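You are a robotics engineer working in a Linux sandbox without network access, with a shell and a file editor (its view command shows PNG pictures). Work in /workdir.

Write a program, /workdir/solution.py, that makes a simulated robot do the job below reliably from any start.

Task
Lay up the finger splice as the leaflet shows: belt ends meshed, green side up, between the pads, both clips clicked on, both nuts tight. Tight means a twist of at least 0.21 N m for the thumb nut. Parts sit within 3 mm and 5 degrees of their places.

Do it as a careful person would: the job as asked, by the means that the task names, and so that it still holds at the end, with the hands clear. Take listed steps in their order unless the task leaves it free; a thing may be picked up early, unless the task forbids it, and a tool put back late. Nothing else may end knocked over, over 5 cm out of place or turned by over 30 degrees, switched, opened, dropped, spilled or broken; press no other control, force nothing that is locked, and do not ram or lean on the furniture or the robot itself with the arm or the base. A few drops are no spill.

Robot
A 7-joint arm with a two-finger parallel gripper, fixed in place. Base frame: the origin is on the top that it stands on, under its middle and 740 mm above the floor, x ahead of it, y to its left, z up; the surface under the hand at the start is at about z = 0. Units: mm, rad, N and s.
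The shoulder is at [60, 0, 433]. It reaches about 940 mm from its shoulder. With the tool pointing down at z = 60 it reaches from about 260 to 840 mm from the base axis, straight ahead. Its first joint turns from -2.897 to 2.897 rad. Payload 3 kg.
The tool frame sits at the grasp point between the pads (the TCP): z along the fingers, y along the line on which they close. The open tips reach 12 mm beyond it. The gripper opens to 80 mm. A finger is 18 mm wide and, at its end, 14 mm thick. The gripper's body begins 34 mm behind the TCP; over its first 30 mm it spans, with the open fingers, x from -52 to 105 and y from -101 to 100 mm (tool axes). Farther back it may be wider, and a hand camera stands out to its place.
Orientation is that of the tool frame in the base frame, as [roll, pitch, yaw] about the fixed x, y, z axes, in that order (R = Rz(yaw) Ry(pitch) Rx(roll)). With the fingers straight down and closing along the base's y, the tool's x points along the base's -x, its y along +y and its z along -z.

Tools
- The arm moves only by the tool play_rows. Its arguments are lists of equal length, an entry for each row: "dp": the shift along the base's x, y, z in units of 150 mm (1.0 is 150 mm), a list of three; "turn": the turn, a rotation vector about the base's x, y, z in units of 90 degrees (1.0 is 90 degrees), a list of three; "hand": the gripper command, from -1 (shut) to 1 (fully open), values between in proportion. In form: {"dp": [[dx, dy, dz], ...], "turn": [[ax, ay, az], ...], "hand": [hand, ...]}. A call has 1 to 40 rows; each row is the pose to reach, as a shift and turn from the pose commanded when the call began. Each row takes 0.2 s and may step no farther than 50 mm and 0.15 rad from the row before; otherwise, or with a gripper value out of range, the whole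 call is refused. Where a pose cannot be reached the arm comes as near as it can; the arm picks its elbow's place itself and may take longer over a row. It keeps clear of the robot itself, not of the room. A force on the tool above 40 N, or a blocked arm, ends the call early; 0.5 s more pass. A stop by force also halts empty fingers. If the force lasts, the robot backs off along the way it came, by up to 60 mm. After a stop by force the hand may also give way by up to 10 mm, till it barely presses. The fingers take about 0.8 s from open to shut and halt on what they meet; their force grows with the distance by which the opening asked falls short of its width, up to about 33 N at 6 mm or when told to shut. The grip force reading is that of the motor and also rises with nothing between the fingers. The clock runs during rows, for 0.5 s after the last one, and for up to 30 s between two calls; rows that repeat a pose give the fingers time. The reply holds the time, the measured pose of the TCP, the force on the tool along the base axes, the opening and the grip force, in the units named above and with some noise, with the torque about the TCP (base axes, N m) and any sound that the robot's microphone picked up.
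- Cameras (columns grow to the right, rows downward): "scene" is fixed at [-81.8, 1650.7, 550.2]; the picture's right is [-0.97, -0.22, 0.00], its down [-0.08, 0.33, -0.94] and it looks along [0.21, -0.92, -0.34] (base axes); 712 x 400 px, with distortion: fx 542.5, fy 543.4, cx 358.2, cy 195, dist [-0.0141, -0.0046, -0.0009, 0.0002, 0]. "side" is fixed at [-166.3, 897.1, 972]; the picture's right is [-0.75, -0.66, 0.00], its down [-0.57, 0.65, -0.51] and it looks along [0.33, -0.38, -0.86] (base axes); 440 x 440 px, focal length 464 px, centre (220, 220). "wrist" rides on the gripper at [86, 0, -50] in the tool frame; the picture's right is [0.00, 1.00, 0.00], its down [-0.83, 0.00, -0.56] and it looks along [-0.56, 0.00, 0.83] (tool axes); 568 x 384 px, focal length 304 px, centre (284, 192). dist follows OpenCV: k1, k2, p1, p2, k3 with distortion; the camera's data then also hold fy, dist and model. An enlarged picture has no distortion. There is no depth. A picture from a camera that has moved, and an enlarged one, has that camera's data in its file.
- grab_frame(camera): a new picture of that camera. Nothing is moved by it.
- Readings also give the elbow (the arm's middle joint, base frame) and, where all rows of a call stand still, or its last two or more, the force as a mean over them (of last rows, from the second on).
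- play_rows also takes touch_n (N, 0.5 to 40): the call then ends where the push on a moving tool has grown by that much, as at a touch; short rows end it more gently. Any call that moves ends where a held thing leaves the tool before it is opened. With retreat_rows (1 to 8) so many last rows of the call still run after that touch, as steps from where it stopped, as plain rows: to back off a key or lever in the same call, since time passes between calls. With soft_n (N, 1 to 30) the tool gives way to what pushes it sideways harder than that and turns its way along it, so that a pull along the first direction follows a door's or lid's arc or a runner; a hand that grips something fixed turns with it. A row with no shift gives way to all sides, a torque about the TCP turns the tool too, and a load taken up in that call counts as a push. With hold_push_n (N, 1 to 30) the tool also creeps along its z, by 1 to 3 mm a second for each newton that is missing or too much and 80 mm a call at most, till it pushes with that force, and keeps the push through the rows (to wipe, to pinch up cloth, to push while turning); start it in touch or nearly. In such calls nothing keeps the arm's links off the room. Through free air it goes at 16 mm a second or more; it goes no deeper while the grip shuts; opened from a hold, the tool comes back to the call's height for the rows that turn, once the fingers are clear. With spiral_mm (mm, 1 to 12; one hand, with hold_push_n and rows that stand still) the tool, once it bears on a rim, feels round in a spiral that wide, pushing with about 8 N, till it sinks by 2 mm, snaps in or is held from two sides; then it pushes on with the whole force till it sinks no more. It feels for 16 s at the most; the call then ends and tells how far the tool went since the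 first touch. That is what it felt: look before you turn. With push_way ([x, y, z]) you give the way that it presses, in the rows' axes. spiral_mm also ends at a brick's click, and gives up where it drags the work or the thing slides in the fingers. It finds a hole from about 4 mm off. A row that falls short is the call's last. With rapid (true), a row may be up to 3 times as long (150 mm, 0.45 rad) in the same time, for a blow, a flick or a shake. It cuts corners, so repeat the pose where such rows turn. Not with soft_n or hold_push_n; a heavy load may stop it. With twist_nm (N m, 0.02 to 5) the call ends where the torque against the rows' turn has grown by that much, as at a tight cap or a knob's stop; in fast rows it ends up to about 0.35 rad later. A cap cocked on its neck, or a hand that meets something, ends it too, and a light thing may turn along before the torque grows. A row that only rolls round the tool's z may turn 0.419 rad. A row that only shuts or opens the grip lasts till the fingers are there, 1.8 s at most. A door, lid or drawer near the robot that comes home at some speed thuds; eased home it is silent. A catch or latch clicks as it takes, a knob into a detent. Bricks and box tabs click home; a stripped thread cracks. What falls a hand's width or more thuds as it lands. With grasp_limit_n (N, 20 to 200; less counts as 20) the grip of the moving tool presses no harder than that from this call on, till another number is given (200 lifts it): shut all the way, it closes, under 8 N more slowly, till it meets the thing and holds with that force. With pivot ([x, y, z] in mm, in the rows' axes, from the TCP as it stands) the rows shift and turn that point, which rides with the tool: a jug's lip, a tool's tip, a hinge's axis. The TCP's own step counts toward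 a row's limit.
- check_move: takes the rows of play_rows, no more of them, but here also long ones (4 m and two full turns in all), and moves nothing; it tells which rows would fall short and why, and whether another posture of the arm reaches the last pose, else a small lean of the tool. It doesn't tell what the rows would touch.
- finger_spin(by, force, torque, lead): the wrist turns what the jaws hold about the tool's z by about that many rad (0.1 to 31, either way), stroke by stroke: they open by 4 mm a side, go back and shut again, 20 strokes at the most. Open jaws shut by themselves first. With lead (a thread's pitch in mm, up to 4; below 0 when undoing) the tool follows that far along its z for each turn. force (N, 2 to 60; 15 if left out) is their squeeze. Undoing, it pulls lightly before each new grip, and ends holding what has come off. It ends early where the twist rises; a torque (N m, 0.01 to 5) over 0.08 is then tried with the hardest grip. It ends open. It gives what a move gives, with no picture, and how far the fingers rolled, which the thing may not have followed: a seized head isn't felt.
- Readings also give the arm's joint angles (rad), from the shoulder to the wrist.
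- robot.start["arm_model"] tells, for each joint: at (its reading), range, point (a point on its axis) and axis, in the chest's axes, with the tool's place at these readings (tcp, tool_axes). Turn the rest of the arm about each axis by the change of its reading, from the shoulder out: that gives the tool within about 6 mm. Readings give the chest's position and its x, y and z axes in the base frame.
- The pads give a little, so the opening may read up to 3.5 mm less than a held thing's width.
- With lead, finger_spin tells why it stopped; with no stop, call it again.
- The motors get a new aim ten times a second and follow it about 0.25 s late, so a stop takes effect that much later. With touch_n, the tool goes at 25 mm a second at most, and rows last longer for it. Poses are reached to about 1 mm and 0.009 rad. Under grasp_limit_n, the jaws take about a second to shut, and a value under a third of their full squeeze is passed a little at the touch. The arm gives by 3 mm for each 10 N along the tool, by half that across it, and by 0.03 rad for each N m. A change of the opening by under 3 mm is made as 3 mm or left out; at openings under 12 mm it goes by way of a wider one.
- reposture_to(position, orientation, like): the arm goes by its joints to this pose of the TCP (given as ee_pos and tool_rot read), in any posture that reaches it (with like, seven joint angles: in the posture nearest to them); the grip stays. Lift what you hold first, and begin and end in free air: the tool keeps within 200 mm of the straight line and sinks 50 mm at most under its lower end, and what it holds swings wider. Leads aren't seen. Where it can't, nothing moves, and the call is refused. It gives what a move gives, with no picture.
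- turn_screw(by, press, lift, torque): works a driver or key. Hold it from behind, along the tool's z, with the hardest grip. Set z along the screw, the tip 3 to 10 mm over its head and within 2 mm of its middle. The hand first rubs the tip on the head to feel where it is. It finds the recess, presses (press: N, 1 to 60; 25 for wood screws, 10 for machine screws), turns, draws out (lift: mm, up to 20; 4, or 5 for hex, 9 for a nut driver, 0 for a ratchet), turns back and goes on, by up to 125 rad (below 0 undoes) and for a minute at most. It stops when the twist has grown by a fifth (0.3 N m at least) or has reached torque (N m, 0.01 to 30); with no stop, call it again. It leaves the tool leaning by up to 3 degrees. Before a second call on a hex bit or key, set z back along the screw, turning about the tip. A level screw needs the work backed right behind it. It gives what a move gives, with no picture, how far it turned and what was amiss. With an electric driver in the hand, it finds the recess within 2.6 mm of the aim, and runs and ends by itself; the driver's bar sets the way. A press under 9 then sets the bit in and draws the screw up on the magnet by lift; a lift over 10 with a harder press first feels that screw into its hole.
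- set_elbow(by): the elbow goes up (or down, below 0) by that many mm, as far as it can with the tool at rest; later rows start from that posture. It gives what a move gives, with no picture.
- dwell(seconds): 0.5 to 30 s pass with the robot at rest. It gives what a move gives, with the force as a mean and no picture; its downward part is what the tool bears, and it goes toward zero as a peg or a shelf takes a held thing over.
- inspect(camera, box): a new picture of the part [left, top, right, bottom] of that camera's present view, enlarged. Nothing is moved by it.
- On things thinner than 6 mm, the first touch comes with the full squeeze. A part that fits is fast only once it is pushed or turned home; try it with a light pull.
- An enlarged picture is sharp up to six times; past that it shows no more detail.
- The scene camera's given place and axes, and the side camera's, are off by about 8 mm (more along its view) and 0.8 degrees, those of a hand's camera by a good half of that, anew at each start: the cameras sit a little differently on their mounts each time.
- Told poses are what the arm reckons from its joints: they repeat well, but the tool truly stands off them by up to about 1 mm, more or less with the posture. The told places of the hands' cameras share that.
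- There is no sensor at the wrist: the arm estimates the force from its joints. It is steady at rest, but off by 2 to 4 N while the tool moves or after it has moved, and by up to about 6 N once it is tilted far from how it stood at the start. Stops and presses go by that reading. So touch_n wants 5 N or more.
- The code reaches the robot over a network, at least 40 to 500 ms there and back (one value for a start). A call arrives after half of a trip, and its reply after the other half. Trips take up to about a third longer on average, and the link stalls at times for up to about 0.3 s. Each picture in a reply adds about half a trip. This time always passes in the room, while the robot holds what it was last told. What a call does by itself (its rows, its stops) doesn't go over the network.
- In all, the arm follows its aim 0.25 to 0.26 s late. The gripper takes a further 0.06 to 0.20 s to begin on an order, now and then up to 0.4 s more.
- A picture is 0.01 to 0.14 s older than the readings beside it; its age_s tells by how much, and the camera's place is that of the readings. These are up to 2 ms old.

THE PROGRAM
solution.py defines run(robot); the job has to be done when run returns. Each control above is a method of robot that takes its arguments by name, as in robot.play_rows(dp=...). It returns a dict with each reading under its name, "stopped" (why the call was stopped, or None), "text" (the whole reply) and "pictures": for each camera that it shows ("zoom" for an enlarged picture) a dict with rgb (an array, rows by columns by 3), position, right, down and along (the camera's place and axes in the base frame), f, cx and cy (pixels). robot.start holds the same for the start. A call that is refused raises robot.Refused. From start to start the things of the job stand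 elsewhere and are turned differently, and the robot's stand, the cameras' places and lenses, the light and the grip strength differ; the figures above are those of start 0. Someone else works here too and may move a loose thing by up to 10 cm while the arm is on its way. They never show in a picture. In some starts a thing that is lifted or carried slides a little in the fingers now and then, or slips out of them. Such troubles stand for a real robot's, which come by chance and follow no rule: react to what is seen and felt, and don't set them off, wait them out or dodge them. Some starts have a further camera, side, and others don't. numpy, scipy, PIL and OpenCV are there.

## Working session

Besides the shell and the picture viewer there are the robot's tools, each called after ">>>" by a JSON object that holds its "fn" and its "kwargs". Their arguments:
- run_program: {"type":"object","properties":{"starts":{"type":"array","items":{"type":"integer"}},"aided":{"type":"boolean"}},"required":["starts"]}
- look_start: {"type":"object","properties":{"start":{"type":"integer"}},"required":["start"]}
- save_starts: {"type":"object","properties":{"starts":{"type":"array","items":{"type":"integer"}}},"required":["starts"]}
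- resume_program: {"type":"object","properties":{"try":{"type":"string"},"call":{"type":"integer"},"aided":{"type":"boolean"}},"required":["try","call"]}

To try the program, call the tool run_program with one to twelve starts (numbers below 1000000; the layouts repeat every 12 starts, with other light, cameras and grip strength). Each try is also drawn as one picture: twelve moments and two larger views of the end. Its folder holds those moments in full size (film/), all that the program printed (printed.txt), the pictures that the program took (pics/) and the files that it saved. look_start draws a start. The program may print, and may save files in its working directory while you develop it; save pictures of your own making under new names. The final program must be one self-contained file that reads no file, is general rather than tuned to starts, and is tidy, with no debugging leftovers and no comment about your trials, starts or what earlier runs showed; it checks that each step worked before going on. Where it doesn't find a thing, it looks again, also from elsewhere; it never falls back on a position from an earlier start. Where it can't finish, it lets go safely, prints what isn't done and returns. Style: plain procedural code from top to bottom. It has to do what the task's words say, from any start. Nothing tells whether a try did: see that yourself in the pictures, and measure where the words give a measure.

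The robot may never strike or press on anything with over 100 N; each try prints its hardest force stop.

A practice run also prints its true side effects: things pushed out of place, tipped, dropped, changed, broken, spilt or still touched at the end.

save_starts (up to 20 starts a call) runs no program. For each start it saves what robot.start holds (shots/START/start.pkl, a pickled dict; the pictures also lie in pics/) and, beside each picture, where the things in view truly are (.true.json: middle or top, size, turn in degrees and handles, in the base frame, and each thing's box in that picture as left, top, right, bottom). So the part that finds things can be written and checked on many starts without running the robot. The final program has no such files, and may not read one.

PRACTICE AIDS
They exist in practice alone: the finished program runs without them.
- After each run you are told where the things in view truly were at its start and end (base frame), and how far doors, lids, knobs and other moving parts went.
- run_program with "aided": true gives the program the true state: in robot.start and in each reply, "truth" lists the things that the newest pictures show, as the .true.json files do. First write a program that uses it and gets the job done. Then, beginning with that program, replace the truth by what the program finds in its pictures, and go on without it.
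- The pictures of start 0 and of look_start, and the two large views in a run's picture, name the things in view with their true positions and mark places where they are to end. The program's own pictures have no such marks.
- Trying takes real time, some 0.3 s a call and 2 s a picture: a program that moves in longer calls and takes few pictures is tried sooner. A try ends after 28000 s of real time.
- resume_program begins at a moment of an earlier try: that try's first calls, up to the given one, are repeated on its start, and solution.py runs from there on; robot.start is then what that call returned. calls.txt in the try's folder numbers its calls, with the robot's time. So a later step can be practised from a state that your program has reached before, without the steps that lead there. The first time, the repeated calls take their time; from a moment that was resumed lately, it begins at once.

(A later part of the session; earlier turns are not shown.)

```bash
cd /workdir; for r in 079 080; do awk '{t=$2-p; p=$2; n=substr($4,1,1); if ($4=="reposture_to") n="R"; printf "%s%s%.1f ", (NR%10==1? "\n"NR": ":""), n, t}' runs/${r}_start178/calls.txt | sed -n '7,24p'; echo; echo; done; sed -n '/STEP 3/,/STEP 5/p' runs/080*/trace.txt | cut -c1-170
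```

```text
51: p2.1 g0.2 c0.4 p4.4 p2.4 g0.2 p3.7 p2.0 p2.3 p1.5 
61: g0.2 c0.6 p3.6 g0.2 p2.3 p2.1 p2.1 p2.2 g0.2 c0.4 
71: p5.7 p2.5 p2.3 g0.2 p4.0 p1.9 p2.3 p1.5 g0.3 c2.4 
81: p6.1 p5.5 g0.2 p2.3 p2.1 p2.1 p2.1 c3.5 p5.7 p3.3 
91: p1.3 p2.1 p1.9 p2.4 c0.5 p6.0 p2.5 g0.2 p2.3 p2.2 
101: p2.0 p2.2 c4.1 p4.6 p1.3 p2.1 p1.9 p2.3 c0.3 p3.6 
111: g0.2 p2.1 p2.3 p2.1 p2.1 g0.2 c0.4 p4.0 p2.6 g0.2 
121: p2.8 p2.7 p2.7 p2.8 p2.3 p1.3 g0.2 c0.9 p4.4 g0.2 
131: c1.0 p1.7 g0.2 p2.0 p2.4 p2.3 p2.5 p2.0 p6.3 p1.4 
141: g0.2 p2.6 g0.2 c4.4 c0.5 c0.2 c0.2 c0.3 c0.2 c0.3 
151: p5.5 p3.2 p1.6 p1.5 p0.9 p1.9 p5.5 p2.6 g0.2 p2.6 
161: g0.2 c4.1 p3.7 g0.3 p2.0 p2.1 p2.1 p2.3 c3.6 p5.6 
171: p0.9 p1.5 p2.2 p1.9 p2.3 p3.2 R1.7 c0.5 p4.3 g0.2 
181: c0.9 p2.1 g0.3 p2.0 p2.1 p2.2 p2.1 c3.9 p5.7 p1.3 
191: p1.5 p2.2 p1.9 p2.3 c0.3 p3.5 g0.2 p2.2 p2.1 p2.1 
201: p2.2 g0.2 c0.4 p3.7 p2.5 g0.2 p2.9 p2.7 p2.4 p2.3 
211: p1.4 g0.2 p3.4 R2.4 c1.6 p4.5 g0.2 p2.0 p2.3 p2.1 
221: p2.3 c1.4 p3.8 p1.5 p2.3 p1.9 p2.4 c0.3 p4.8 g0.2 


51: p2.1 g0.3 c0.4 p4.4 p2.3 g0.3 p3.6 p2.1 p2.3 p1.6 
61: g0.2 c0.6 p3.3 g0.2 p2.5 p2.1 p2.1 p2.1 g0.2 c0.5 
71: p5.6 p2.5 p2.4 g0.2 p3.7 p1.7 c0.2 p1.8 p2.3 g0.2 
81: p3.8 p1.7 c0.4 p1.7 p2.3 g0.2 p3.9 p1.9 p2.3 p1.5 
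91: g0.2 c2.6 p6.0 p5.5 g0.3 p2.1 p2.3 p2.2 p2.1 c3.7 
101: p5.8 p3.3 p1.3 p2.3 p1.9 p2.3 c0.5 p5.9 p2.6 g0.1 
111: p2.3 p2.4 p2.1 p2.1 c3.9 p4.5 p1.6 p2.1 p1.9 p2.3 
121: c0.4 p3.5 g0.2 p2.1 p2.1 p2.2 p2.1 g0.2 c0.4 p4.0 
131: p2.5 g0.4 p2.7 p2.7 p2.8 p2.3 p1.1 g0.2 c0.8 p4.2 
141: g0.2 p2.0 p2.2 p1.8 p2.2 c0.2 p1.7 p1.3 p2.1 p1.9 
151: p2.3 c0.5 p1.6 g0.2 p2.0 p2.3 p1.9 p2.2 c3.4 p5.6 
161: p1.7 p1.5 p2.2 p1.9 p2.3 p3.1 R4.9 c0.5 p5.6 p2.5 
171: g0.2 p2.1 p2.0 p2.2 p2.1 c3.7 p5.6 p1.5 p2.1 p2.2 
181: p2.3 c0.3 p3.6 g0.2 p2.2 p2.1 p2.1 p2.1 g0.3 c0.4 
191: p3.7 p2.5 g0.3 p2.6 p2.8 p2.6 p2.4 p2.3 p1.3 g0.3 
201: c1.8 p3.7 g0.2 p2.0 p2.1 p2.1 p2.3 c1.4 p3.8 p1.3 
211: p2.3 p2.3 p2.3 c0.4 p4.7 g0.2 p2.0 p2.1 p2.1 p2.1 
221: g0.1 c0.5 p5.6 p1.3 p2.1 g0.2 p4.0 p1.9 p2.3 p1.4 


[91 184s] STEP 3 clip
[92 184s] choose_grasp clip polar [725.8   12.91  14.01  -0.04  -0.01 -89.07] w 34 open 56 cost 1.6 final False 
[95 198s] look_again True [765.1 171.1   9.2][  3.6  90.  -72.6] 
[98 205s] grip True opening 33.2 held [ 9.4 -0.1  4.5][ 46.3 -89.7 -46.3] 
[106 228s] set_down [362.6 300.8   9.4][-163.9   90.     0. ] (3.8s)
[107 228s] choose_grasp clip polar [419.45  46.67  17.11 -22.24 -11.43 -62.8 ] w 34 open 56 cost 14.1 final False 
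[110 237s] look_again True [363.6 298.9   9.3][143.6  89.9 -52.3] 
[113 244s] grip True opening 33.2 held [-10.5   0.2  13.7][179.9 -64.9   0.3] 
[120 262s] set_down [362.1 300.3  14.1][   0.     0.  -135.6] (3.7s)
[121 262s] choose_grasp clip polar [425.96  44.82  28.09   0.    -0.    -0.42] w 34 open 56 cost 0.0 final True 
[123 266s] look_again True [362.4 300.1  14.3][  -0.    -0.  -135.2] 
[126 273s] grip True opening 33.2 held [ 0.   0.1 14.2][179.9  -0.1   0. ] 
[128 275s] check_hold True [-0.5 -0.1 14.1][179.9  -0.   -0.5] sup 0.91 
[132 282s] check_hold True [-0.4 -0.1 13.9][180.    0.   -0.6] sup 0.96 
[133 285s]   ! play_rows stopped in row 9: TOUCH [-0.4, 0.7, 1.5]
[133 285s] lower clip 1.4 [ 0.07 -0.25  1.45  0.4   0.11  0.01] 
[134 288s]   ! play_rows heard: snap [-3.0, -0.2, 17.0]
[134 288s] press_clip True z 59.8 
[138 294s] is_seated True 
[138 294s] fit_part =========== clip done (11.7s)
[138 294s] STEP 4 clip
[139 294s] choose_grasp clip polar [832.81  21.55  16.97  16.15 -28.78  29.3 ] w 72 open 77 cost 18.2 final False 
[141 299s] look_again True [839.6 310.1   9.4][-111.1   89.9  -60.1] 
[144 305s] grip True opening 71.6 held [-1.4  0.3  8.7][ -0.1 -56.7  -0. ] 
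[151 317s] set_down [838.9 309.4  10.6][-51.5  90.    0. ] 
[152 317s] choose_grasp clip polar [832.49  21.44  18.55  16.51 -28.58  30.02] w 72 open 80 cost 18.1 final False 
[154 319s] look_again True [840.3 309.6   9.4][-108.2   89.9  -57.7] 
[157 325s] grip True opening 71.6 held [-0.9 -0.7 10.4][  0.3 -57.4  -0.2] 
[165 346s] set_down [362.5 300.7   9.5][ 9.5 90.   0. ] (3.3s)
[167 354s] tidy_arm done 
[168 354s] choose_grasp clip polar [435.68  43.18  17.13  19.89  15.15 127.28] w 34 open 56 cost 14.1 final False 
[171 363s] look_again True [362.5 301.6   9.2][158.7  90.  149.3] 
[174 369s] grip True opening 33.2 held [-10.9  -0.1  13.3][-179.9  -65.1   -0.2] 
[181 389s] set_down [362.8 299.9  14.4][   0.     0.  -129.3] (3.6s)
[182 389s] choose_grasp clip polar [426.18  44.72  28.39  -0.    -0.     5.97] w 34 open 56 cost 0.0 final True 
[184 393s] look_again True [362.9 300.3  14.6][   0.    -0.1 -129. ] 
[187 399s] grip True opening 33.2 held [ 0.2 -0.2 13.7][-179.9   -0.1   -0.1] 
[189 401s] check_hold True [ 0.1 -0.1 13.7][-179.9   -0.    -0.2] sup 0.93 
[193 408s] check_hold True [ 0.1 -0.  13.6][-179.9   -0.    -0.3] sup 0.97 
[194 411s] lower clip 1.4 [-0.06  0.09  1.44 -0.29 -0.13  0.01] 
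[196 417s]   ! play_rows heard: snap [-10.6, -4.4, 27.7]
[196 417s] press_clip True z 59.7 
[200 423s] is_seated True 
[200 423s] fit_part =========== clip done (9.8s)
[200 423s] STEP 5 pad
```

```bash
cd /workdir; cat > solution.py <<'E'
def run(robot):
    print(' | '.join(l for l in robot.start['text'].split('\n') if not l.startswith('chest')))
E
```

```text
(no output)
```

>>> {"fn": "resume_program", "kwargs": {"try": "079_start178", "call": 136}}

```text
start 178: the program ran to its end; ended at 294 s after 0 calls; force stops 0; side effects: none; picture: runs/081_start178/film.png
truly, at the start (base frame, mm): fingered belt end middle [591.0, 470.0, 17.0], turned -124.0 degrees; silicone pad middle [319.0, 153.0, 5.0], turned -168.0 degrees; fingered belt end middle [652.0, 428.0, 17.0], turned -124.0 degrees; silicone pad middle [211.0, 109.0, 5.0], turned -139.0 degrees; pressure plate middle [521.0, -31.0, 6.0], turned 115.0 degrees; hold-down clip middle [766.0, 171.0, 9.0], turned -77.0 degrees; thumb nut middle [354.0, -172.0, 9.0], turned -146.0 degrees; hold-down clip middle [840.0, 309.0, 9.0], turned 50.0 degrees; thumb nut middle [238.0, -109.0, 9.0], turned -149.0 degrees; belt rest middle [626.0, 457.0, 7.0], turned -124.0 degrees
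truly, at the end (base frame, mm): fingered belt end middle [434.0, 109.0, 29.0], turned 45.0 degrees; silicone pad middle [480.0, 155.0, 21.0], turned -135.0 degrees; fingered belt end middle [528.0, 202.0, 29.0], turned -135.0 degrees; silicone pad middle [211.0, 109.0, 5.0], turned -139.0 degrees; pressure plate middle [521.0, -31.0, 6.0], turned 115.0 degrees; hold-down clip middle [395.0, 69.0, 46.0], turned 45.0 degrees; thumb nut middle [354.0, -172.0, 9.0], turned -146.0 degrees; hold-down clip middle [837.0, 359.0, 9.0], turned 65.0 degrees; thumb nut middle [238.0, -109.0, 9.0], turned -149.0 degrees; belt rest middle [627.0, 456.0, 7.0], turned -124.0 degrees; medium box of flat belts middle [1142.0, 272.0, 50.0], turned -132.0 degrees; leaflet middle [747.0, -70.0, 133.0], turned -132.0 degrees
time: 294.3 | ee_pos: [835.6, 304.8, 17.4] | tool_rot: [-3.14, 0.576, -2.253] | ft_force: [1.3, 0.8, -1.5] | mean force: [1.27, 0.78, -1.48] | ft_torque: [0.01, 0.02, 0.25] | grip_width: 0.0 | grasp_force: 24.9 | joint angles: [0.374, 1.6, -0.023, 0.642, 0.677, 0.475, -1.051] | elbow: [353.0, 113.0, 340.9] | joints allow a turn about the tool's z of: [3.142, -2.793]
```

>>> {"fn": "resume_program", "kwargs": {"try": "079_start178", "call": 155}}

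```text
start 178: the program ran to its end; ended at 328 s after 0 calls; force stops 0; side effects: none; picture: runs/082_start178/film.png
truly, at the start (base frame, mm): fingered belt end middle [591.0, 470.0, 17.0], turned -124.0 degrees; silicone pad middle [319.0, 153.0, 5.0], turned -168.0 degrees; fingered belt end middle [652.0, 428.0, 17.0], turned -124.0 degrees; silicone pad middle [211.0, 109.0, 5.0], turned -139.0 degrees; pressure plate middle [521.0, -31.0, 6.0], turned 115.0 degrees; hold-down clip middle [766.0, 171.0, 9.0], turned -77.0 degrees; thumb nut middle [354.0, -172.0, 9.0], turned -146.0 degrees; hold-down clip middle [840.0, 309.0, 9.0], turned 50.0 degrees; thumb nut middle [238.0, -109.0, 9.0], turned -149.0 degrees; belt rest middle [626.0, 457.0, 7.0], turned -124.0 degrees
truly, at the end (base frame, mm): fingered belt end middle [434.0, 109.0, 29.0], turned 45.0 degrees; fingered belt end middle [528.0, 202.0, 29.0], turned -135.0 degrees; silicone pad middle [211.0, 109.0, 5.0], turned -139.0 degrees; pressure plate middle [521.0, -31.0, 6.0], turned 115.0 degrees; hold-down clip middle [395.0, 69.0, 46.0], turned 45.0 degrees; thumb nut middle [354.0, -172.0, 9.0], turned -146.0 degrees; hold-down clip middle [837.0, 359.0, 9.0], turned 65.0 degrees; thumb nut middle [238.0, -109.0, 9.0], turned -149.0 degrees; belt rest middle [627.0, 456.0, 7.0], turned -124.0 degrees; medium box of flat belts middle [1142.0, 272.0, 50.0], turned -132.0 degrees; leaflet middle [747.0, -70.0, 133.0], turned -132.0 degrees
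time: 328.3 | ee_pos: [827.4, 358.9, 64.9] | tool_rot: [3.138, 0.436, 3.142] | ft_force: [1.4, 2.3, -0.6] | ft_torque: [-0.23, 0.16, -0.14] | grip_width: 0.0 | grasp_force: 25.8 | joint angles: [0.586, 1.672, -0.489, 0.415, 0.316, 0.71, 0.52] | elbow: [336.9, 138.0, 329.1] | out of reach, approached as far as the arm can: row 1 (row 1: the arm is stretched; short by 0.0 mm and 0.0 rad) | joints allow a turn about the tool's z of: [0.349, -0.349]
```

```bash
cd /workdir; cp dev/final_candidate.py solution.py; ls runs/079_start178/pics | tr '\n' ' ' | cut -c1-1500
```

```text
000_scene.json 000_scene.png 000_side.json 000_side.png 000_wrist.json 000_wrist.png 004_wrist.json 004_wrist.png 007_wrist.json 007_wrist.png 009_wrist.json 009_wrist.png 011_wrist.json 011_wrist.png 015_wrist.json 015_wrist.png 017_wrist.json 017_wrist.png 020_wrist.json 020_wrist.png 023_wrist.json 023_wrist.png 027_wrist.json 027_wrist.png 029_wrist.json 029_wrist.png 032_wrist.json 032_wrist.png 036_wrist.json 036_wrist.png 043_wrist.json 043_wrist.png 048_wrist.json 048_wrist.png 054_wrist.json 054_wrist.png 061_wrist.json 061_wrist.png 068_wrist.json 068_wrist.png 073_wrist.json 073_wrist.png 079_wrist.json 079_wrist.png 082_wrist.json 082_wrist.png 088_wrist.json 088_wrist.png 094_wrist.json 094_wrist.png 100_wrist.json 100_wrist.png 105_wrist.json 105_wrist.png 123_wrist.json 123_wrist.png 138_wrist.json 138_wrist.png 144_wrist.json 144_wrist.png 149_wrist.json 149_wrist.png 157_wrist.json 157_wrist.png 160_wrist.json 160_wrist.png 163_wrist.json 163_wrist.png 172_wrist.json 172_wrist.png 174_wrist.json 174_wrist.png 192_wrist.json 192_wrist.png 194_wrist.json 194_wrist.png 197_wrist.json 197_wrist.png 215_wrist.json 215_wrist.png 218_wrist.json 218_wrist.png 234_wrist.json 234_wrist.png 239_wrist.json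 239_wrist.png 243_wrist.json 243_wrist.png 250_wrist.json 250_wrist.png 256_wrist.json 256_wrist.png 270_wrist.json 270_wrist.png 275_wrist.json 275_wrist.png 280_wrist.json 280_wrist.png 286_wrist.json 286_wrist.png 289_wrist.json 289_wrist.png 294_wrist.json 294_wris
```

```bash
cd /workdir; cat > solution.py <<'E'
def run(robot):
    print(' | '.join(l for l in robot.start['text'].split('\n') if not l.startswith('chest')))
E
```

```text
(no output)
```

>>> {"fn": "resume_program", "kwargs": {"try": "079_start178", "call": 176}}

```text
start 178: the program ran to its end; ended at 379 s after 0 calls; force stops 0; side effects: none; picture: runs/083_start178/film.png
truly, at the start (base frame, mm): fingered belt end middle [591.0, 470.0, 17.0], turned -124.0 degrees; silicone pad middle [319.0, 153.0, 5.0], turned -168.0 degrees; fingered belt end middle [652.0, 428.0, 17.0], turned -124.0 degrees; silicone pad middle [211.0, 109.0, 5.0], turned -139.0 degrees; pressure plate middle [521.0, -31.0, 6.0], turned 115.0 degrees; hold-down clip middle [766.0, 171.0, 9.0], turned -77.0 degrees; thumb nut middle [354.0, -172.0, 9.0], turned -146.0 degrees; hold-down clip middle [840.0, 309.0, 9.0], turned 50.0 degrees; thumb nut middle [238.0, -109.0, 9.0], turned -149.0 degrees; belt rest middle [626.0, 457.0, 7.0], turned -124.0 degrees
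truly, at the end (base frame, mm): fingered belt end middle [434.0, 109.0, 29.0], turned 45.0 degrees; fingered belt end middle [528.0, 202.0, 29.0], turned -135.0 degrees; silicone pad middle [211.0, 109.0, 5.0], turned -139.0 degrees; pressure plate middle [521.0, -31.0, 6.0], turned 115.0 degrees; hold-down clip middle [395.0, 69.0, 46.0], turned 45.0 degrees; thumb nut middle [354.0, -172.0, 9.0], turned -146.0 degrees; hold-down clip middle [381.0, 297.0, 9.0], turned 20.0 degrees; thumb nut middle [238.0, -109.0, 9.0], turned -149.0 degrees
time: 379.2 | ee_pos: [349.4, 382.8, 369.2] | tool_rot: [-2.807, 0.221, -1.197] | ft_force: [-0.1, 2.0, -0.6] | mean force: [0.06, 1.97, -0.06] | ft_torque: [-0.04, -0.09, -0.15] | grip_width: 24.4 | grasp_force: 0.1 | joint angles: [1.511, -0.297, -0.642, 2.651, -0.428, 0.358, -0.677] | elbow: [108.0, -32.0, 754.9] | joints allow a turn about the tool's z of: [3.84, -3.491]
```

```bash
cd /workdir; cp dev/final_candidate.py solution.py; for r in 079; do awk '{t=$2-p; p=$2; n=substr($4,1,1); if ($4=="reposture_to") n="R"; printf "%s%s%.1f ", (NR%10==1? "\n"NR": ":""), n, t}' runs/${r}_start178/calls.txt | sed -n '24,40p'; echo; echo; done
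```

```text
221: p2.3 c1.4 p3.8 p1.5 p2.3 p1.9 p2.4 c0.3 p4.8 g0.2 
231: p2.0 p2.1 p2.1 p2.1 g0.2 c0.4 p5.7 p1.3 p2.0 g0.2 
241: p3.9 p1.9 p2.3 p1.3 g0.2 c0.6 p4.6 g0.2 p2.0 p2.1 
251: p2.1 p2.1 g0.3 c0.4 p4.7 p1.2 g0.3 p4.5 p2.3 p2.3 
261: p1.4 g0.1 c0.7 p5.6 g0.2 p2.2 p2.3 p2.1 p2.1 g0.2 
271: c0.5 p5.2 p1.3 g0.2 p2.5 f65.7 p1.7 p5.5 p1.1 f66.6 
281: p1.7 p5.5 p1.1 p2.1 p3.0 p2.0 p1.9 p2.1 p2.1 p1.1 
291: p2.3 p2.1 p2.1 p1.7 p2.3 p1.4 g0.2 c1.2 p4.7 g0.3 
301: p2.1 p2.1 p2.1 p2.2 c2.5 p5.7 p3.2 p1.3 p2.3 p1.9 
311: p2.3 c0.4 p4.8 g0.2 p2.1 p2.2 p2.1 p2.1 g0.2 c0.4 
321: p4.3 p1.4 g0.2 p2.4 f66.5 p1.8 p5.5 p1.9 f67.6 p1.7 
331: p5.6 p1.7 f51.6 p1.9 p2.5 p2.1 p1.2 p2.3 p1.9 p2.1 
341: p2.1 p1.1 p2.4 p1.9 p2.1 p1.7 p2.3 p1.3 g0.2 p2.1 
```

```bash
cd /workdir; cat > solution.py <<'E'
def run(robot):
    print(' | '.join(l for l in robot.start['text'].split('\n') if not l.startswith('chest')))
E
```

```text
(no output)
```

>>> {"fn": "resume_program", "kwargs": {"try": "079_start178", "call": 209}}

```text
start 178: the program ran to its end; ended at 444 s after 0 calls; force stops 0; side effects: none; picture: runs/084_start178/film.png
truly, at the start (base frame, mm): fingered belt end middle [591.0, 470.0, 17.0], turned -124.0 degrees; silicone pad middle [319.0, 153.0, 5.0], turned -168.0 degrees; fingered belt end middle [652.0, 428.0, 17.0], turned -124.0 degrees; silicone pad middle [211.0, 109.0, 5.0], turned -139.0 degrees; pressure plate middle [521.0, -31.0, 6.0], turned 115.0 degrees; hold-down clip middle [766.0, 171.0, 9.0], turned -77.0 degrees; thumb nut middle [354.0, -172.0, 9.0], turned -146.0 degrees; hold-down clip middle [840.0, 309.0, 9.0], turned 50.0 degrees; thumb nut middle [238.0, -109.0, 9.0], turned -149.0 degrees; belt rest middle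 [626.0, 457.0, 7.0], turned -124.0 degrees
truly, at the end (base frame, mm): fingered belt end middle [434.0, 109.0, 29.0], turned 45.0 degrees; fingered belt end middle [528.0, 202.0, 29.0], turned -135.0 degrees; silicone pad middle [211.0, 109.0, 5.0], turned -139.0 degrees; pressure plate middle [521.0, -31.0, 6.0], turned 115.0 degrees; hold-down clip middle [395.0, 69.0, 46.0], turned 45.0 degrees; thumb nut middle [354.0, -172.0, 9.0], turned -146.0 degrees; hold-down clip middle [567.0, 242.0, 46.0], turned 45.0 degrees; thumb nut middle [238.0, -109.0, 9.0], turned -149.0 degrees; belt rest middle [627.0, 456.0, 7.0], turned -124.0 degrees; leaflet middle [747.0, -70.0, 133.0], turned -132.0 degrees
time: 444.1 | ee_pos: [567.1, 242.6, 59.9] | tool_rot: [3.141, 0.002, -2.354] | ft_force: [0.9, 0.2, -1.1] | mean force: [0.95, 0.18, -1.04] | ft_torque: [0.06, 0.15, -0.08] | grip_width: 46.4 | grasp_force: 0.1 | joint angles: [1.04, 0.883, -0.522, 2.004, 0.92, 0.506, -0.949] | elbow: [242.0, 229.0, 577.9] | joints allow a turn about the tool's z of: [3.142, -4.014]
```

```bash
cd /workdir; cp dev/final_candidate.py solution.py; grep -h "heard: snap\|heard: click" runs/0{50,55,66}_*/trace.txt | grep -o "\[[-0-9., ]*\]$" | python3 -c "
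import sys,numpy as np
a=np.array([np.linalg.norm(eval(l)) for l in sys.stdin]); print(len(a), np.round(np.sort(a)))"
```

```text
57 [ 1.  1.  2.  2.  3.  4.  7. 12. 13. 13. 14. 14. 14. 15. 15. 15. 15. 16.
 16. 16. 16. 16. 16. 16. 16. 16. 17. 17. 17. 17. 17. 17. 17. 17. 18. 20.
 29. 29. 30. 30. 30. 31. 31. 31. 32. 32. 32. 32. 32. 32. 32. 33. 33. 33.
 33. 34. 34.]
```

```bash
cd /workdir; cat > solution.py <<'E'
def run(robot):
    print(' | '.join(l for l in robot.start['text'].split('\n') if not l.startswith('chest')))
E
```

```text
(no output)
```

>>> {"fn": "resume_program", "kwargs": {"try": "079_start178", "call": 333}}

```text
start 178: the program ran to its end; ended at 988 s after 0 calls; force stops 0; side effects: none; picture: runs/085_start178/film.png
truly, at the start (base frame, mm): fingered belt end middle [591.0, 470.0, 17.0], turned -124.0 degrees; silicone pad middle [319.0, 153.0, 5.0], turned -168.0 degrees; fingered belt end middle [652.0, 428.0, 17.0], turned -124.0 degrees; silicone pad middle [211.0, 109.0, 5.0], turned -139.0 degrees; pressure plate middle [521.0, -31.0, 6.0], turned 115.0 degrees; hold-down clip middle [766.0, 171.0, 9.0], turned -77.0 degrees; thumb nut middle [354.0, -172.0, 9.0], turned -146.0 degrees; hold-down clip middle [840.0, 309.0, 9.0], turned 50.0 degrees; thumb nut middle [238.0, -109.0, 9.0], turned -149.0 degrees; belt rest middle [626.0, 457.0, 7.0], turned -124.0 degrees
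truly, at the end (base frame, mm): fingered belt end middle [434.0, 109.0, 28.0], turned 45.0 degrees; fingered belt end middle [528.0, 202.0, 28.0], turned -135.0 degrees; silicone pad middle [481.0, 156.0, 36.0], turned 45.0 degrees; pressure plate middle [481.0, 155.0, 47.0], turned -135.0 degrees; hold-down clip middle [395.0, 69.0, 46.0], turned 45.0 degrees; thumb nut middle [515.0, 122.0, 62.0], turned -124.0 degrees; hold-down clip middle [567.0, 242.0, 46.0], turned 45.0 degrees; thumb nut middle [447.0, 189.0, 62.0], turned -125.0 degrees; belt rest middle [627.0, 456.0, 7.0], turned -124.0 degrees; leaflet middle [747.0, -70.0, 133.0], turned -132.0 degrees
time: 988.3 | ee_pos: [447.1, 188.8, 72.2] | tool_rot: [-3.128, 0.01, 2.035] | ft_force: [1.3, 1.1, -0.5] | mean force: [1.21, 0.79, -0.55] | ft_torque: [0.03, 0.17, -0.06] | grip_width: 45.2 | grasp_force: 0.1 | joint angles: [0.752, 0.578, -0.166, 2.477, 0.646, 0.136, 1.077] | elbow: [245.0, 155.0, 652.9] | fingers rolled: 5.376 | strokes: 4
```

```bash
cd /workdir; cp dev/final_candidate.py solution.py
```

```text
(no output)
```

```bash
cd /workdir; cat > solution.py <<'E'
def run(robot):
    print(' | '.join(l for l in robot.start['text'].split('\n') if not l.startswith(('chest', 'joint', 'elbow'))))
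    print(robot.dwell(seconds=0.5)['text'].split('\n')[-2:])
E
```

```text
(no output)
```

>>> {"fn": "resume_program", "kwargs": {"try": "066_start1307", "call": 81}}

```text
start 1307: the program ran to its end; ended at 187 s after 1 calls; force stops 1, the hardest at 46 N; side effects: layup end is still touched; picture: runs/086_start1307/film.png
truly, at the start (base frame, mm): fingered belt end middle [758.0, -187.0, 17.0], turned 177.0 degrees; silicone pad middle [219.0, -228.0, 5.0], turned 107.0 degrees; fingered belt end middle [754.0, -261.0, 17.0], turned 177.0 degrees; silicone pad middle [64.0, -331.0, 5.0], turned 171.0 degrees; pressure plate middle [271.0, -24.0, 6.0], turned -109.0 degrees; hold-down clip middle [674.0, -435.0, 14.0], turned 167.0 degrees; thumb nut middle [233.0, -297.0, 9.0], turned 177.0 degrees; hold-down clip middle [767.0, -414.0, 9.0], turned 30.0 degrees; thumb nut middle [5.0, -230.0, 9.0], turned -7.0 degrees
truly, at the end (base frame, mm): fingered belt end middle [629.0, -264.0, 22.0], turned -89.0 degrees; silicone pad middle [450.0, -230.0, 21.0], turned -180.0 degrees; fingered belt end middle [516.0, -230.0, 29.0], turned -180.0 degrees; silicone pad middle [64.0, -331.0, 5.0], turned 171.0 degrees; pressure plate middle [271.0, -24.0, 6.0], turned -109.0 degrees; hold-down clip middle [674.0, -435.0, 14.0], turned 167.0 degrees; thumb nut middle [233.0, -297.0, 9.0], turned 177.0 degrees; hold-down clip middle [767.0, -414.0, 9.0], turned 30.0 degrees; thumb nut middle [5.0, -230.0, 9.0], turned -7.0 degrees; belt rest middle [765.0, -225.0, 7.0], turned 177.0 degrees; leaflet middle [378.0, -494.0, 133.0], turned -170.0 degrees
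every row is in reach
['chest axes: [[1.0, 0.0, 0.0], [0.0, 1.0, 0.0], [0.0, 0.0, 1.0]]', 'stops so far: 1, the hardest at 46 N']
```

```bash
cd /workdir; cp dev/final_candidate.py solution.py
```

```text
(no output)
```

```bash
cd /workdir; cat > solution.py <<'E'
def run(robot):
    print(' | '.join(l for l in robot.start['text'].split('\n') if not l.startswith(('chest', 'joint', 'elbow'))))
E
```

```text
(no output)
```

>>> {"fn": "resume_program", "kwargs": {"try": "079_start178", "call": 342}}

```text
start 178: the program ran to its end; ended at 1005 s after 0 calls; force stops 0; side effects: layup nut is still touched; picture: runs/087_start178/film.png
truly, at the start (base frame, mm): fingered belt end middle [591.0, 470.0, 17.0], turned -124.0 degrees; silicone pad middle [319.0, 153.0, 5.0], turned -168.0 degrees; fingered belt end middle [652.0, 428.0, 17.0], turned -124.0 degrees; silicone pad middle [211.0, 109.0, 5.0], turned -139.0 degrees; pressure plate middle [521.0, -31.0, 6.0], turned 115.0 degrees; hold-down clip middle [766.0, 171.0, 9.0], turned -77.0 degrees; thumb nut middle [354.0, -172.0, 9.0], turned -146.0 degrees; hold-down clip middle [840.0, 309.0, 9.0], turned 50.0 degrees; thumb nut middle [238.0, -109.0, 9.0], turned -149.0 degrees; belt rest middle [626.0, 457.0, 7.0], turned -124.0 degrees
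truly, at the end (base frame, mm): fingered belt end middle [434.0, 109.0, 28.0], turned 45.0 degrees; silicone pad middle [480.0, 155.0, 21.0], turned -135.0 degrees; fingered belt end middle [528.0, 202.0, 28.0], turned -135.0 degrees; silicone pad middle [481.0, 156.0, 36.0], turned 45.0 degrees; pressure plate middle [481.0, 155.0, 47.0], turned -135.0 degrees; hold-down clip middle [395.0, 69.0, 46.0], turned 45.0 degrees; thumb nut middle [515.0, 122.0, 62.0], turned -124.0 degrees; hold-down clip middle [567.0, 242.0, 46.0], turned 45.0 degrees; thumb nut middle [447.0, 189.0, 62.0], turned -126.0 degrees; belt rest middle [627.0, 456.0, 7.0], turned -124.0 degrees; leaflet middle [747.0, -70.0, 133.0], turned -132.0 degrees
time: 1005.3 | ee_pos: [446.3, 188.9, 70.7] | tool_rot: [-3.131, 0.009, 1.309] | ft_force: [-0.7, 0.1, -1.5] | ft_torque: [-0.03, -0.09, -0.24] | grip_width: 29.2 | grasp_force: 34.6 | stopped in row 3: the torque grew by the amount asked; the commanded pose is now the measured one
```

```bash
cd /workdir; cp dev/final_candidate.py solution.py; grep -h "torque grew\|TWIST\|passed its limit" runs/066*/trace.txt | cut -c1-40,150-260 | head -12
```

```text
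[205 560s]   ! play_rows stopped in row 
[210 571s]   ! play_rows stopped in row 
[240 754s]   ! play_rows stopped in row 
[245 764s]   ! play_rows stopped in row 
[235 619s]   ! play_rows stopped in row 
[240 628s]   ! play_rows stopped in row 
[270 813s]   ! play_rows stopped in row 
[275 822s]   ! play_rows stopped in row 
[214 552s]   ! play_rows stopped in row 
[219 562s]   ! play_rows stopped in row 
[276 834s]   ! play_rows stopped in row 
[281 844s]   ! play_rows stopped in row 
```

```bash
cd /workdir && cmp solution.py dev/final_candidate.py && echo same && wc -l solution.py && ls -d */ | head -30 && ls tries 2>/dev/null | tail -20
```

```text
same
1650 solution.py
dev/
pics/
runs/
shots/
src/
start0/
```

```bash
cd /workdir && grep -n "def resists_twist" -A 45 solution.py; grep -n "open(\|np.load\|pickle\|truth\|imwrite\|\.save(" solution.py
```

```text
1510:def resists_twist(cell):
1511-    """Turns the nut on with the hardest grip. Tells whether that took more twist than the job asks for."""
1512-    start = cell['aim']
1513-    work_fingers(cell, 0)
1514-    move(cell, [start @ frame(axes=turn(z=angle)) for angle in range(3, 25, 3)], twist_nm=0.25)
1515-    resisted = 'torque grew' in str(cell['reply']['stopped'])
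1516-    move(cell, [start @ frame(axes=turn(z=angle)) for angle in (28, 32, 36, 40)])
1517-    work_fingers(cell, 45)
1518-    move(cell, [start])
1519-    return resisted
1520-
1521-
1522-def run_nut_down(cell, height):
1523-    """Spins the nut down its stud from this height and tightens it. Tells whether it came tight."""
1524-    cell['held'], seated, wrist = None, raised(cell['tool'], -height), cell['reply']['joint angles'][6]
1525-    to_go = 2 * np.pi * height / THREAD_PITCH
1526-    for _ in range(8):
1527-        reply = note(cell, cell['robot'].finger_spin(by=min(25, to_go + 5), force=20, torque=0.3, lead=THREAD_PITCH))
1528-        cell['aim'] = cell['tool']
1529-        to_go = max(0, to_go - reply.get('fingers rolled', 0))
1530-        work_fingers(cell, 45)
1531-        # The strokes leave the wrist anywhere in its range, and the hand creeps up on a nut that is tight.
1532-        roll = np.degrees(wrist - reply['joint angles'][6])
1533-        way_back = [cell['aim'] @ frame(axes=turn(z=roll * share)) for share in (1 / 3, 2 / 3)]
1534-        move(cell, way_back + [raised(seated, to_go * THREAD_PITCH / (2 * np.pi))])
1535-        if (to_go == 0 or reply['stopped']) and resists_twist(cell) and resists_twist(cell):
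1536-            return True
1537-    return False
1538-
1539-
1540-def is_seated(cell, kind, seat):
1541-    """Whether one picture shows the part level in its seat."""
1542-    model = SHAPES[kind]
1543-    target = carry(cell['jig'] @ seat, (45 * (kind == 'belt'), 0, 0))
1544-    tool = aimed_at(cell, target, bearing(-cell['aim'][:, 0]), 0, 185)
1545-    if strain(tool) < 3 and is_clear((hand_shape(round(cell['opening'])), tool), fixtures(cell), 8):
1546-        move(cell, [tool], 25)
1547-    view = look(cell)
1548-    goal = local_jig(cell, view, [(model, cell['jig'] @ seat)]) @ seat
1549-    level, level_support = fit(model, goal, [view], (2, 2, 0.05, 0.001, 0.001, 0.03), (5, 3, 2, 2), fixtures(cell))
1550-    askew, askew_support = fit(model, goal, [view], (3, 3, 3, 0.1, 0.1, 0.05), (9, 6, 4, 3, 2), fixtures(cell))
1551-    level_beside, _ = off_seat(cell, dict(kind=kind, pose=level), seat)
1552-    beside, height = off_seat(cell, dict(kind=kind, pose=askew), seat)
1553-    if height > 4.5 and askew_support > level_support + 0.1:
1554-        return False
1555-    return level_support > 0.55 and level_beside < 2.5 or askew_support > 0.75 and beside < 2.5
```

```bash
cd /workdir && ls runs | tail -25; d=$(ls -d runs/*079*178* 2>/dev/null | head -1); echo $d; ls $d; tail -14 $d/calls.txt | cut -c1-260; cat $d/printed.txt | tail -20
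```

```text
075_start1307
076_start1307
077_start165
078_start163
079_start168
079_start169
079_start170
079_start171
079_start172
079_start173
079_start174
079_start175
079_start176
079_start177
079_start178
079_start179
080_start178
081_start178
082_start178
083_start178
084_start178
085_start178
086_start1307
087_start178
tmp
runs/079_start178
calls.txt
film
film.png
pics
printed.txt
solution.py
337 1014.8 s play_rows
338 1017.1 s play_rows
339 1019.0 s play_rows
340 1021.1 s play_rows
341 1023.2 s play_rows
342 1024.3 s play_rows
343 1026.7 s play_rows
344 1028.6 s play_rows
345 1030.7 s play_rows
346 1032.4 s play_rows
347 1034.7 s play_rows
348 1036.0 s play_rows
349 1036.2 s grab_frame
350 1038.3 s play_rows
The splice is laid up.
```

```bash
cd /workdir && cat > solution.py <<'EOF'
def run(robot):
    print(robot.start['text'])
EOF
for n in 080 081 082 083 084 085 087; do echo == $n; head -c 600 runs/${n}_start178/printed.txt | head -8; tail -1 runs/${n}_start178/calls.txt; done
```

```text
== 080
The splice is laid up.
293 607.7 s play_rows
== 081
time: 294.3 | ee_pos: [835.6, 304.8, 17.4] | tool_rot: [-3.14, 0.576, -2.253] | ft_force: [1.3, 0.8, -1.5] | mean force: [1.27, 0.78, -1.48] | ft_torque: [0.01, 0.02, 0.25] | grip_width: 0.0 | grasp_force: 24.9 | joint angles: [0.374, 1.6, -0.023, 0.642, 0.677, 0.475, -1.051] | elbow: [353.0, 113.0, 340.9] | joints allow a turn about the tool's z of: [3.142, -2.793]
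136 294.3 s play_rows
== 082
time: 328.3 | ee_pos: [827.4, 358.9, 64.9] | tool_rot: [3.138, 0.436, 3.142] | ft_force: [1.4, 2.3, -0.6] | ft_torque: [-0.23, 0.16, -0.14] | grip_width: 0.0 | grasp_force: 25.8 | joint angles: [0.586, 1.672, -0.489, 0.415, 0.316, 0.71, 0.52] | elbow: [336.9, 138.0, 329.1] | out of reach, approached as far as the arm can: row 1 (row 1: the arm is stretched; short by 0.0 mm and 0.0 rad) | joints allow a turn about the tool's z of: [0.349, -0.349]
155 328.3 s play_rows
== 083
time: 379.2 | ee_pos: [349.4, 382.8, 369.2] | tool_rot: [-2.807, 0.221, -1.197] | ft_force: [-0.1, 2.0, -0.6] | mean force: [0.06, 1.97, -0.06] | ft_torque: [-0.04, -0.09, -0.15] | grip_width: 24.4 | grasp_force: 0.1 | joint angles: [1.511, -0.297, -0.642, 2.651, -0.428, 0.358, -0.677] | elbow: [108.0, -32.0, 754.9] | joints allow a turn about the tool's z of: [3.84, -3.491]
176 379.2 s play_rows
== 084
time: 444.1 | ee_pos: [567.1, 242.6, 59.9] | tool_rot: [3.141, 0.002, -2.354] | ft_force: [0.9, 0.2, -1.1] | mean force: [0.95, 0.18, -1.04] | ft_torque: [0.06, 0.15, -0.08] | grip_width: 46.4 | grasp_force: 0.1 | joint angles: [1.04, 0.883, -0.522, 2.004, 0.92, 0.506, -0.949] | elbow: [242.0, 229.0, 577.9] | joints allow a turn about the tool's z of: [3.142, -4.014]
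209 444.1 s play_rows
== 085
time: 988.3 | ee_pos: [447.1, 188.8, 72.2] | tool_rot: [-3.128, 0.01, 2.035] | ft_force: [1.3, 1.1, -0.5] | mean force: [1.21, 0.79, -0.55] | ft_torque: [0.03, 0.17, -0.06] | grip_width: 45.2 | grasp_force: 0.1 | joint angles: [0.752, 0.578, -0.166, 2.477, 0.646, 0.136, 1.077] | elbow: [245.0, 155.0, 652.9] | fingers rolled: 5.376 | strokes: 4
333 988.3 s finger_spin
== 087
time: 1005.3 | ee_pos: [446.3, 188.9, 70.7] | tool_rot: [-3.131, 0.009, 1.309] | ft_force: [-0.7, 0.1, -1.5] | ft_torque: [-0.03, -0.09, -0.24] | grip_width: 29.2 | grasp_force: 34.6 | stopped in row 3: the torque grew by the amount asked; the commanded pose is now the measured one
342 1005.3 s play_rows
```

>>> {"fn": "resume_program", "kwargs": {"try": "079_start178", "call": 343}}

```text
start 178: the program ran to its end; ended at 1008 s after 0 calls; force stops 0; side effects: layup nut is still touched; picture: runs/088_start178/film.png
truly, at the start (base frame, mm): fingered belt end middle [591.0, 470.0, 17.0], turned -124.0 degrees; silicone pad middle [319.0, 153.0, 5.0], turned -168.0 degrees; fingered belt end middle [652.0, 428.0, 17.0], turned -124.0 degrees; silicone pad middle [211.0, 109.0, 5.0], turned -139.0 degrees; pressure plate middle [521.0, -31.0, 6.0], turned 115.0 degrees; hold-down clip middle [766.0, 171.0, 9.0], turned -77.0 degrees; thumb nut middle [354.0, -172.0, 9.0], turned -146.0 degrees; hold-down clip middle [840.0, 309.0, 9.0], turned 50.0 degrees; thumb nut middle [238.0, -109.0, 9.0], turned -149.0 degrees; belt rest middle [626.0, 457.0, 7.0], turned -124.0 degrees
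truly, at the end (base frame, mm): fingered belt end middle [434.0, 109.0, 28.0], turned 45.0 degrees; silicone pad middle [480.0, 155.0, 21.0], turned -135.0 degrees; fingered belt end middle [528.0, 202.0, 28.0], turned -135.0 degrees; silicone pad middle [481.0, 156.0, 36.0], turned 45.0 degrees; pressure plate middle [481.0, 155.0, 47.0], turned -135.0 degrees; hold-down clip middle [395.0, 69.0, 46.0], turned 45.0 degrees; thumb nut middle [515.0, 122.0, 62.0], turned -124.0 degrees; hold-down clip middle [567.0, 242.0, 46.0], turned 45.0 degrees; thumb nut middle [447.0, 189.0, 62.0], turned -126.0 degrees; belt rest middle [627.0, 456.0, 7.0], turned -124.0 degrees; leaflet middle [747.0, -70.0, 133.0], turned -132.0 degrees
time: 1007.6
ee_pos: [446.3, 189.4, 70.8]
tool_rot: [-3.124, 0.009, 0.675]
ft_force: [-0.6, -0.9, -0.8]
ft_torque: [0.33, 0.03, 0.12]
grip_width: 29.2
grasp_force: 34.6
joint angles: [1.105, 0.661, -0.454, 2.407, 1.159, 0.318, 2.063]
elbow: [205.9, 210.0, 637.1]
joints allow a turn about the tool's z of: [0.0, -6.283]
chest position: [0.1, -0.1, 433.0]
chest axes: [[1.0, 0.0, 0.0], [0.0, 1.0, 0.0], [0.0, 0.0, 1.0]]
```

```bash
cd /workdir && cp dev/final_candidate.py solution.py && cmp solution.py dev/final_candidate.py && echo restored
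```

```text
restored
```

```bash
cd /workdir && paste <(cut -d' ' -f1,2,4 runs/079_start178/calls.txt) <(cut -d' ' -f2 runs/088_start178/calls.txt) | awk '{d=$2-$4; if (NR>1 && (d-p>0.35 || p-d>0.35) && $4!="") print $0, "diff", d, "jump", d-p; p=d}' | head -40
```

```text
342 1024.3 play_rows	1005.3 diff 19 jump 19
```

```bash
cd /workdir && for n in 136 155 176 209 333 342 343; do grep "^$n " runs/079_start178/calls.txt; done; ls runs/079_start178/pics | head -80 | tr '\n' ' '; cmp solution.py dev/final_candidate.py && echo final in place
```

```text
136 294.3 s play_rows
155 328.3 s play_rows
176 379.1 s play_rows
209 443.9 s play_rows
333 1007.1 s finger_spin
342 1024.3 s play_rows
343 1026.7 s play_rows
000_scene.json 000_scene.png 000_side.json 000_side.png 000_wrist.json 000_wrist.png 004_wrist.json 004_wrist.png 007_wrist.json 007_wrist.png 009_wrist.json 009_wrist.png 011_wrist.json 011_wrist.png 015_wrist.json 015_wrist.png 017_wrist.json 017_wrist.png 020_wrist.json 020_wrist.png 023_wrist.json 023_wrist.png 027_wrist.json 027_wrist.png 029_wrist.json 029_wrist.png 032_wrist.json 032_wrist.png 036_wrist.json 036_wrist.png 043_wrist.json 043_wrist.png 048_wrist.json 048_wrist.png 054_wrist.json 054_wrist.png 061_wrist.json 061_wrist.png 068_wrist.json 068_wrist.png 073_wrist.json 073_wrist.png 079_wrist.json 079_wrist.png 082_wrist.json 082_wrist.png 088_wrist.json 088_wrist.png 094_wrist.json 094_wrist.png 100_wrist.json 100_wrist.png 105_wrist.json 105_wrist.png 123_wrist.json 123_wrist.png 138_wrist.json 138_wrist.png 144_wrist.json 144_wrist.png 149_wrist.json 149_wrist.png 157_wrist.json 157_wrist.png 160_wrist.json 160_wrist.png 163_wrist.json 163_wrist.png 172_wrist.json 172_wrist.png 174_wrist.json 174_wrist.png 192_wrist.json 192_wrist.png 194_wrist.json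 194_wrist.png 197_wrist.json 197_wrist.png 215_wrist.json 215_wrist.png final in place
```

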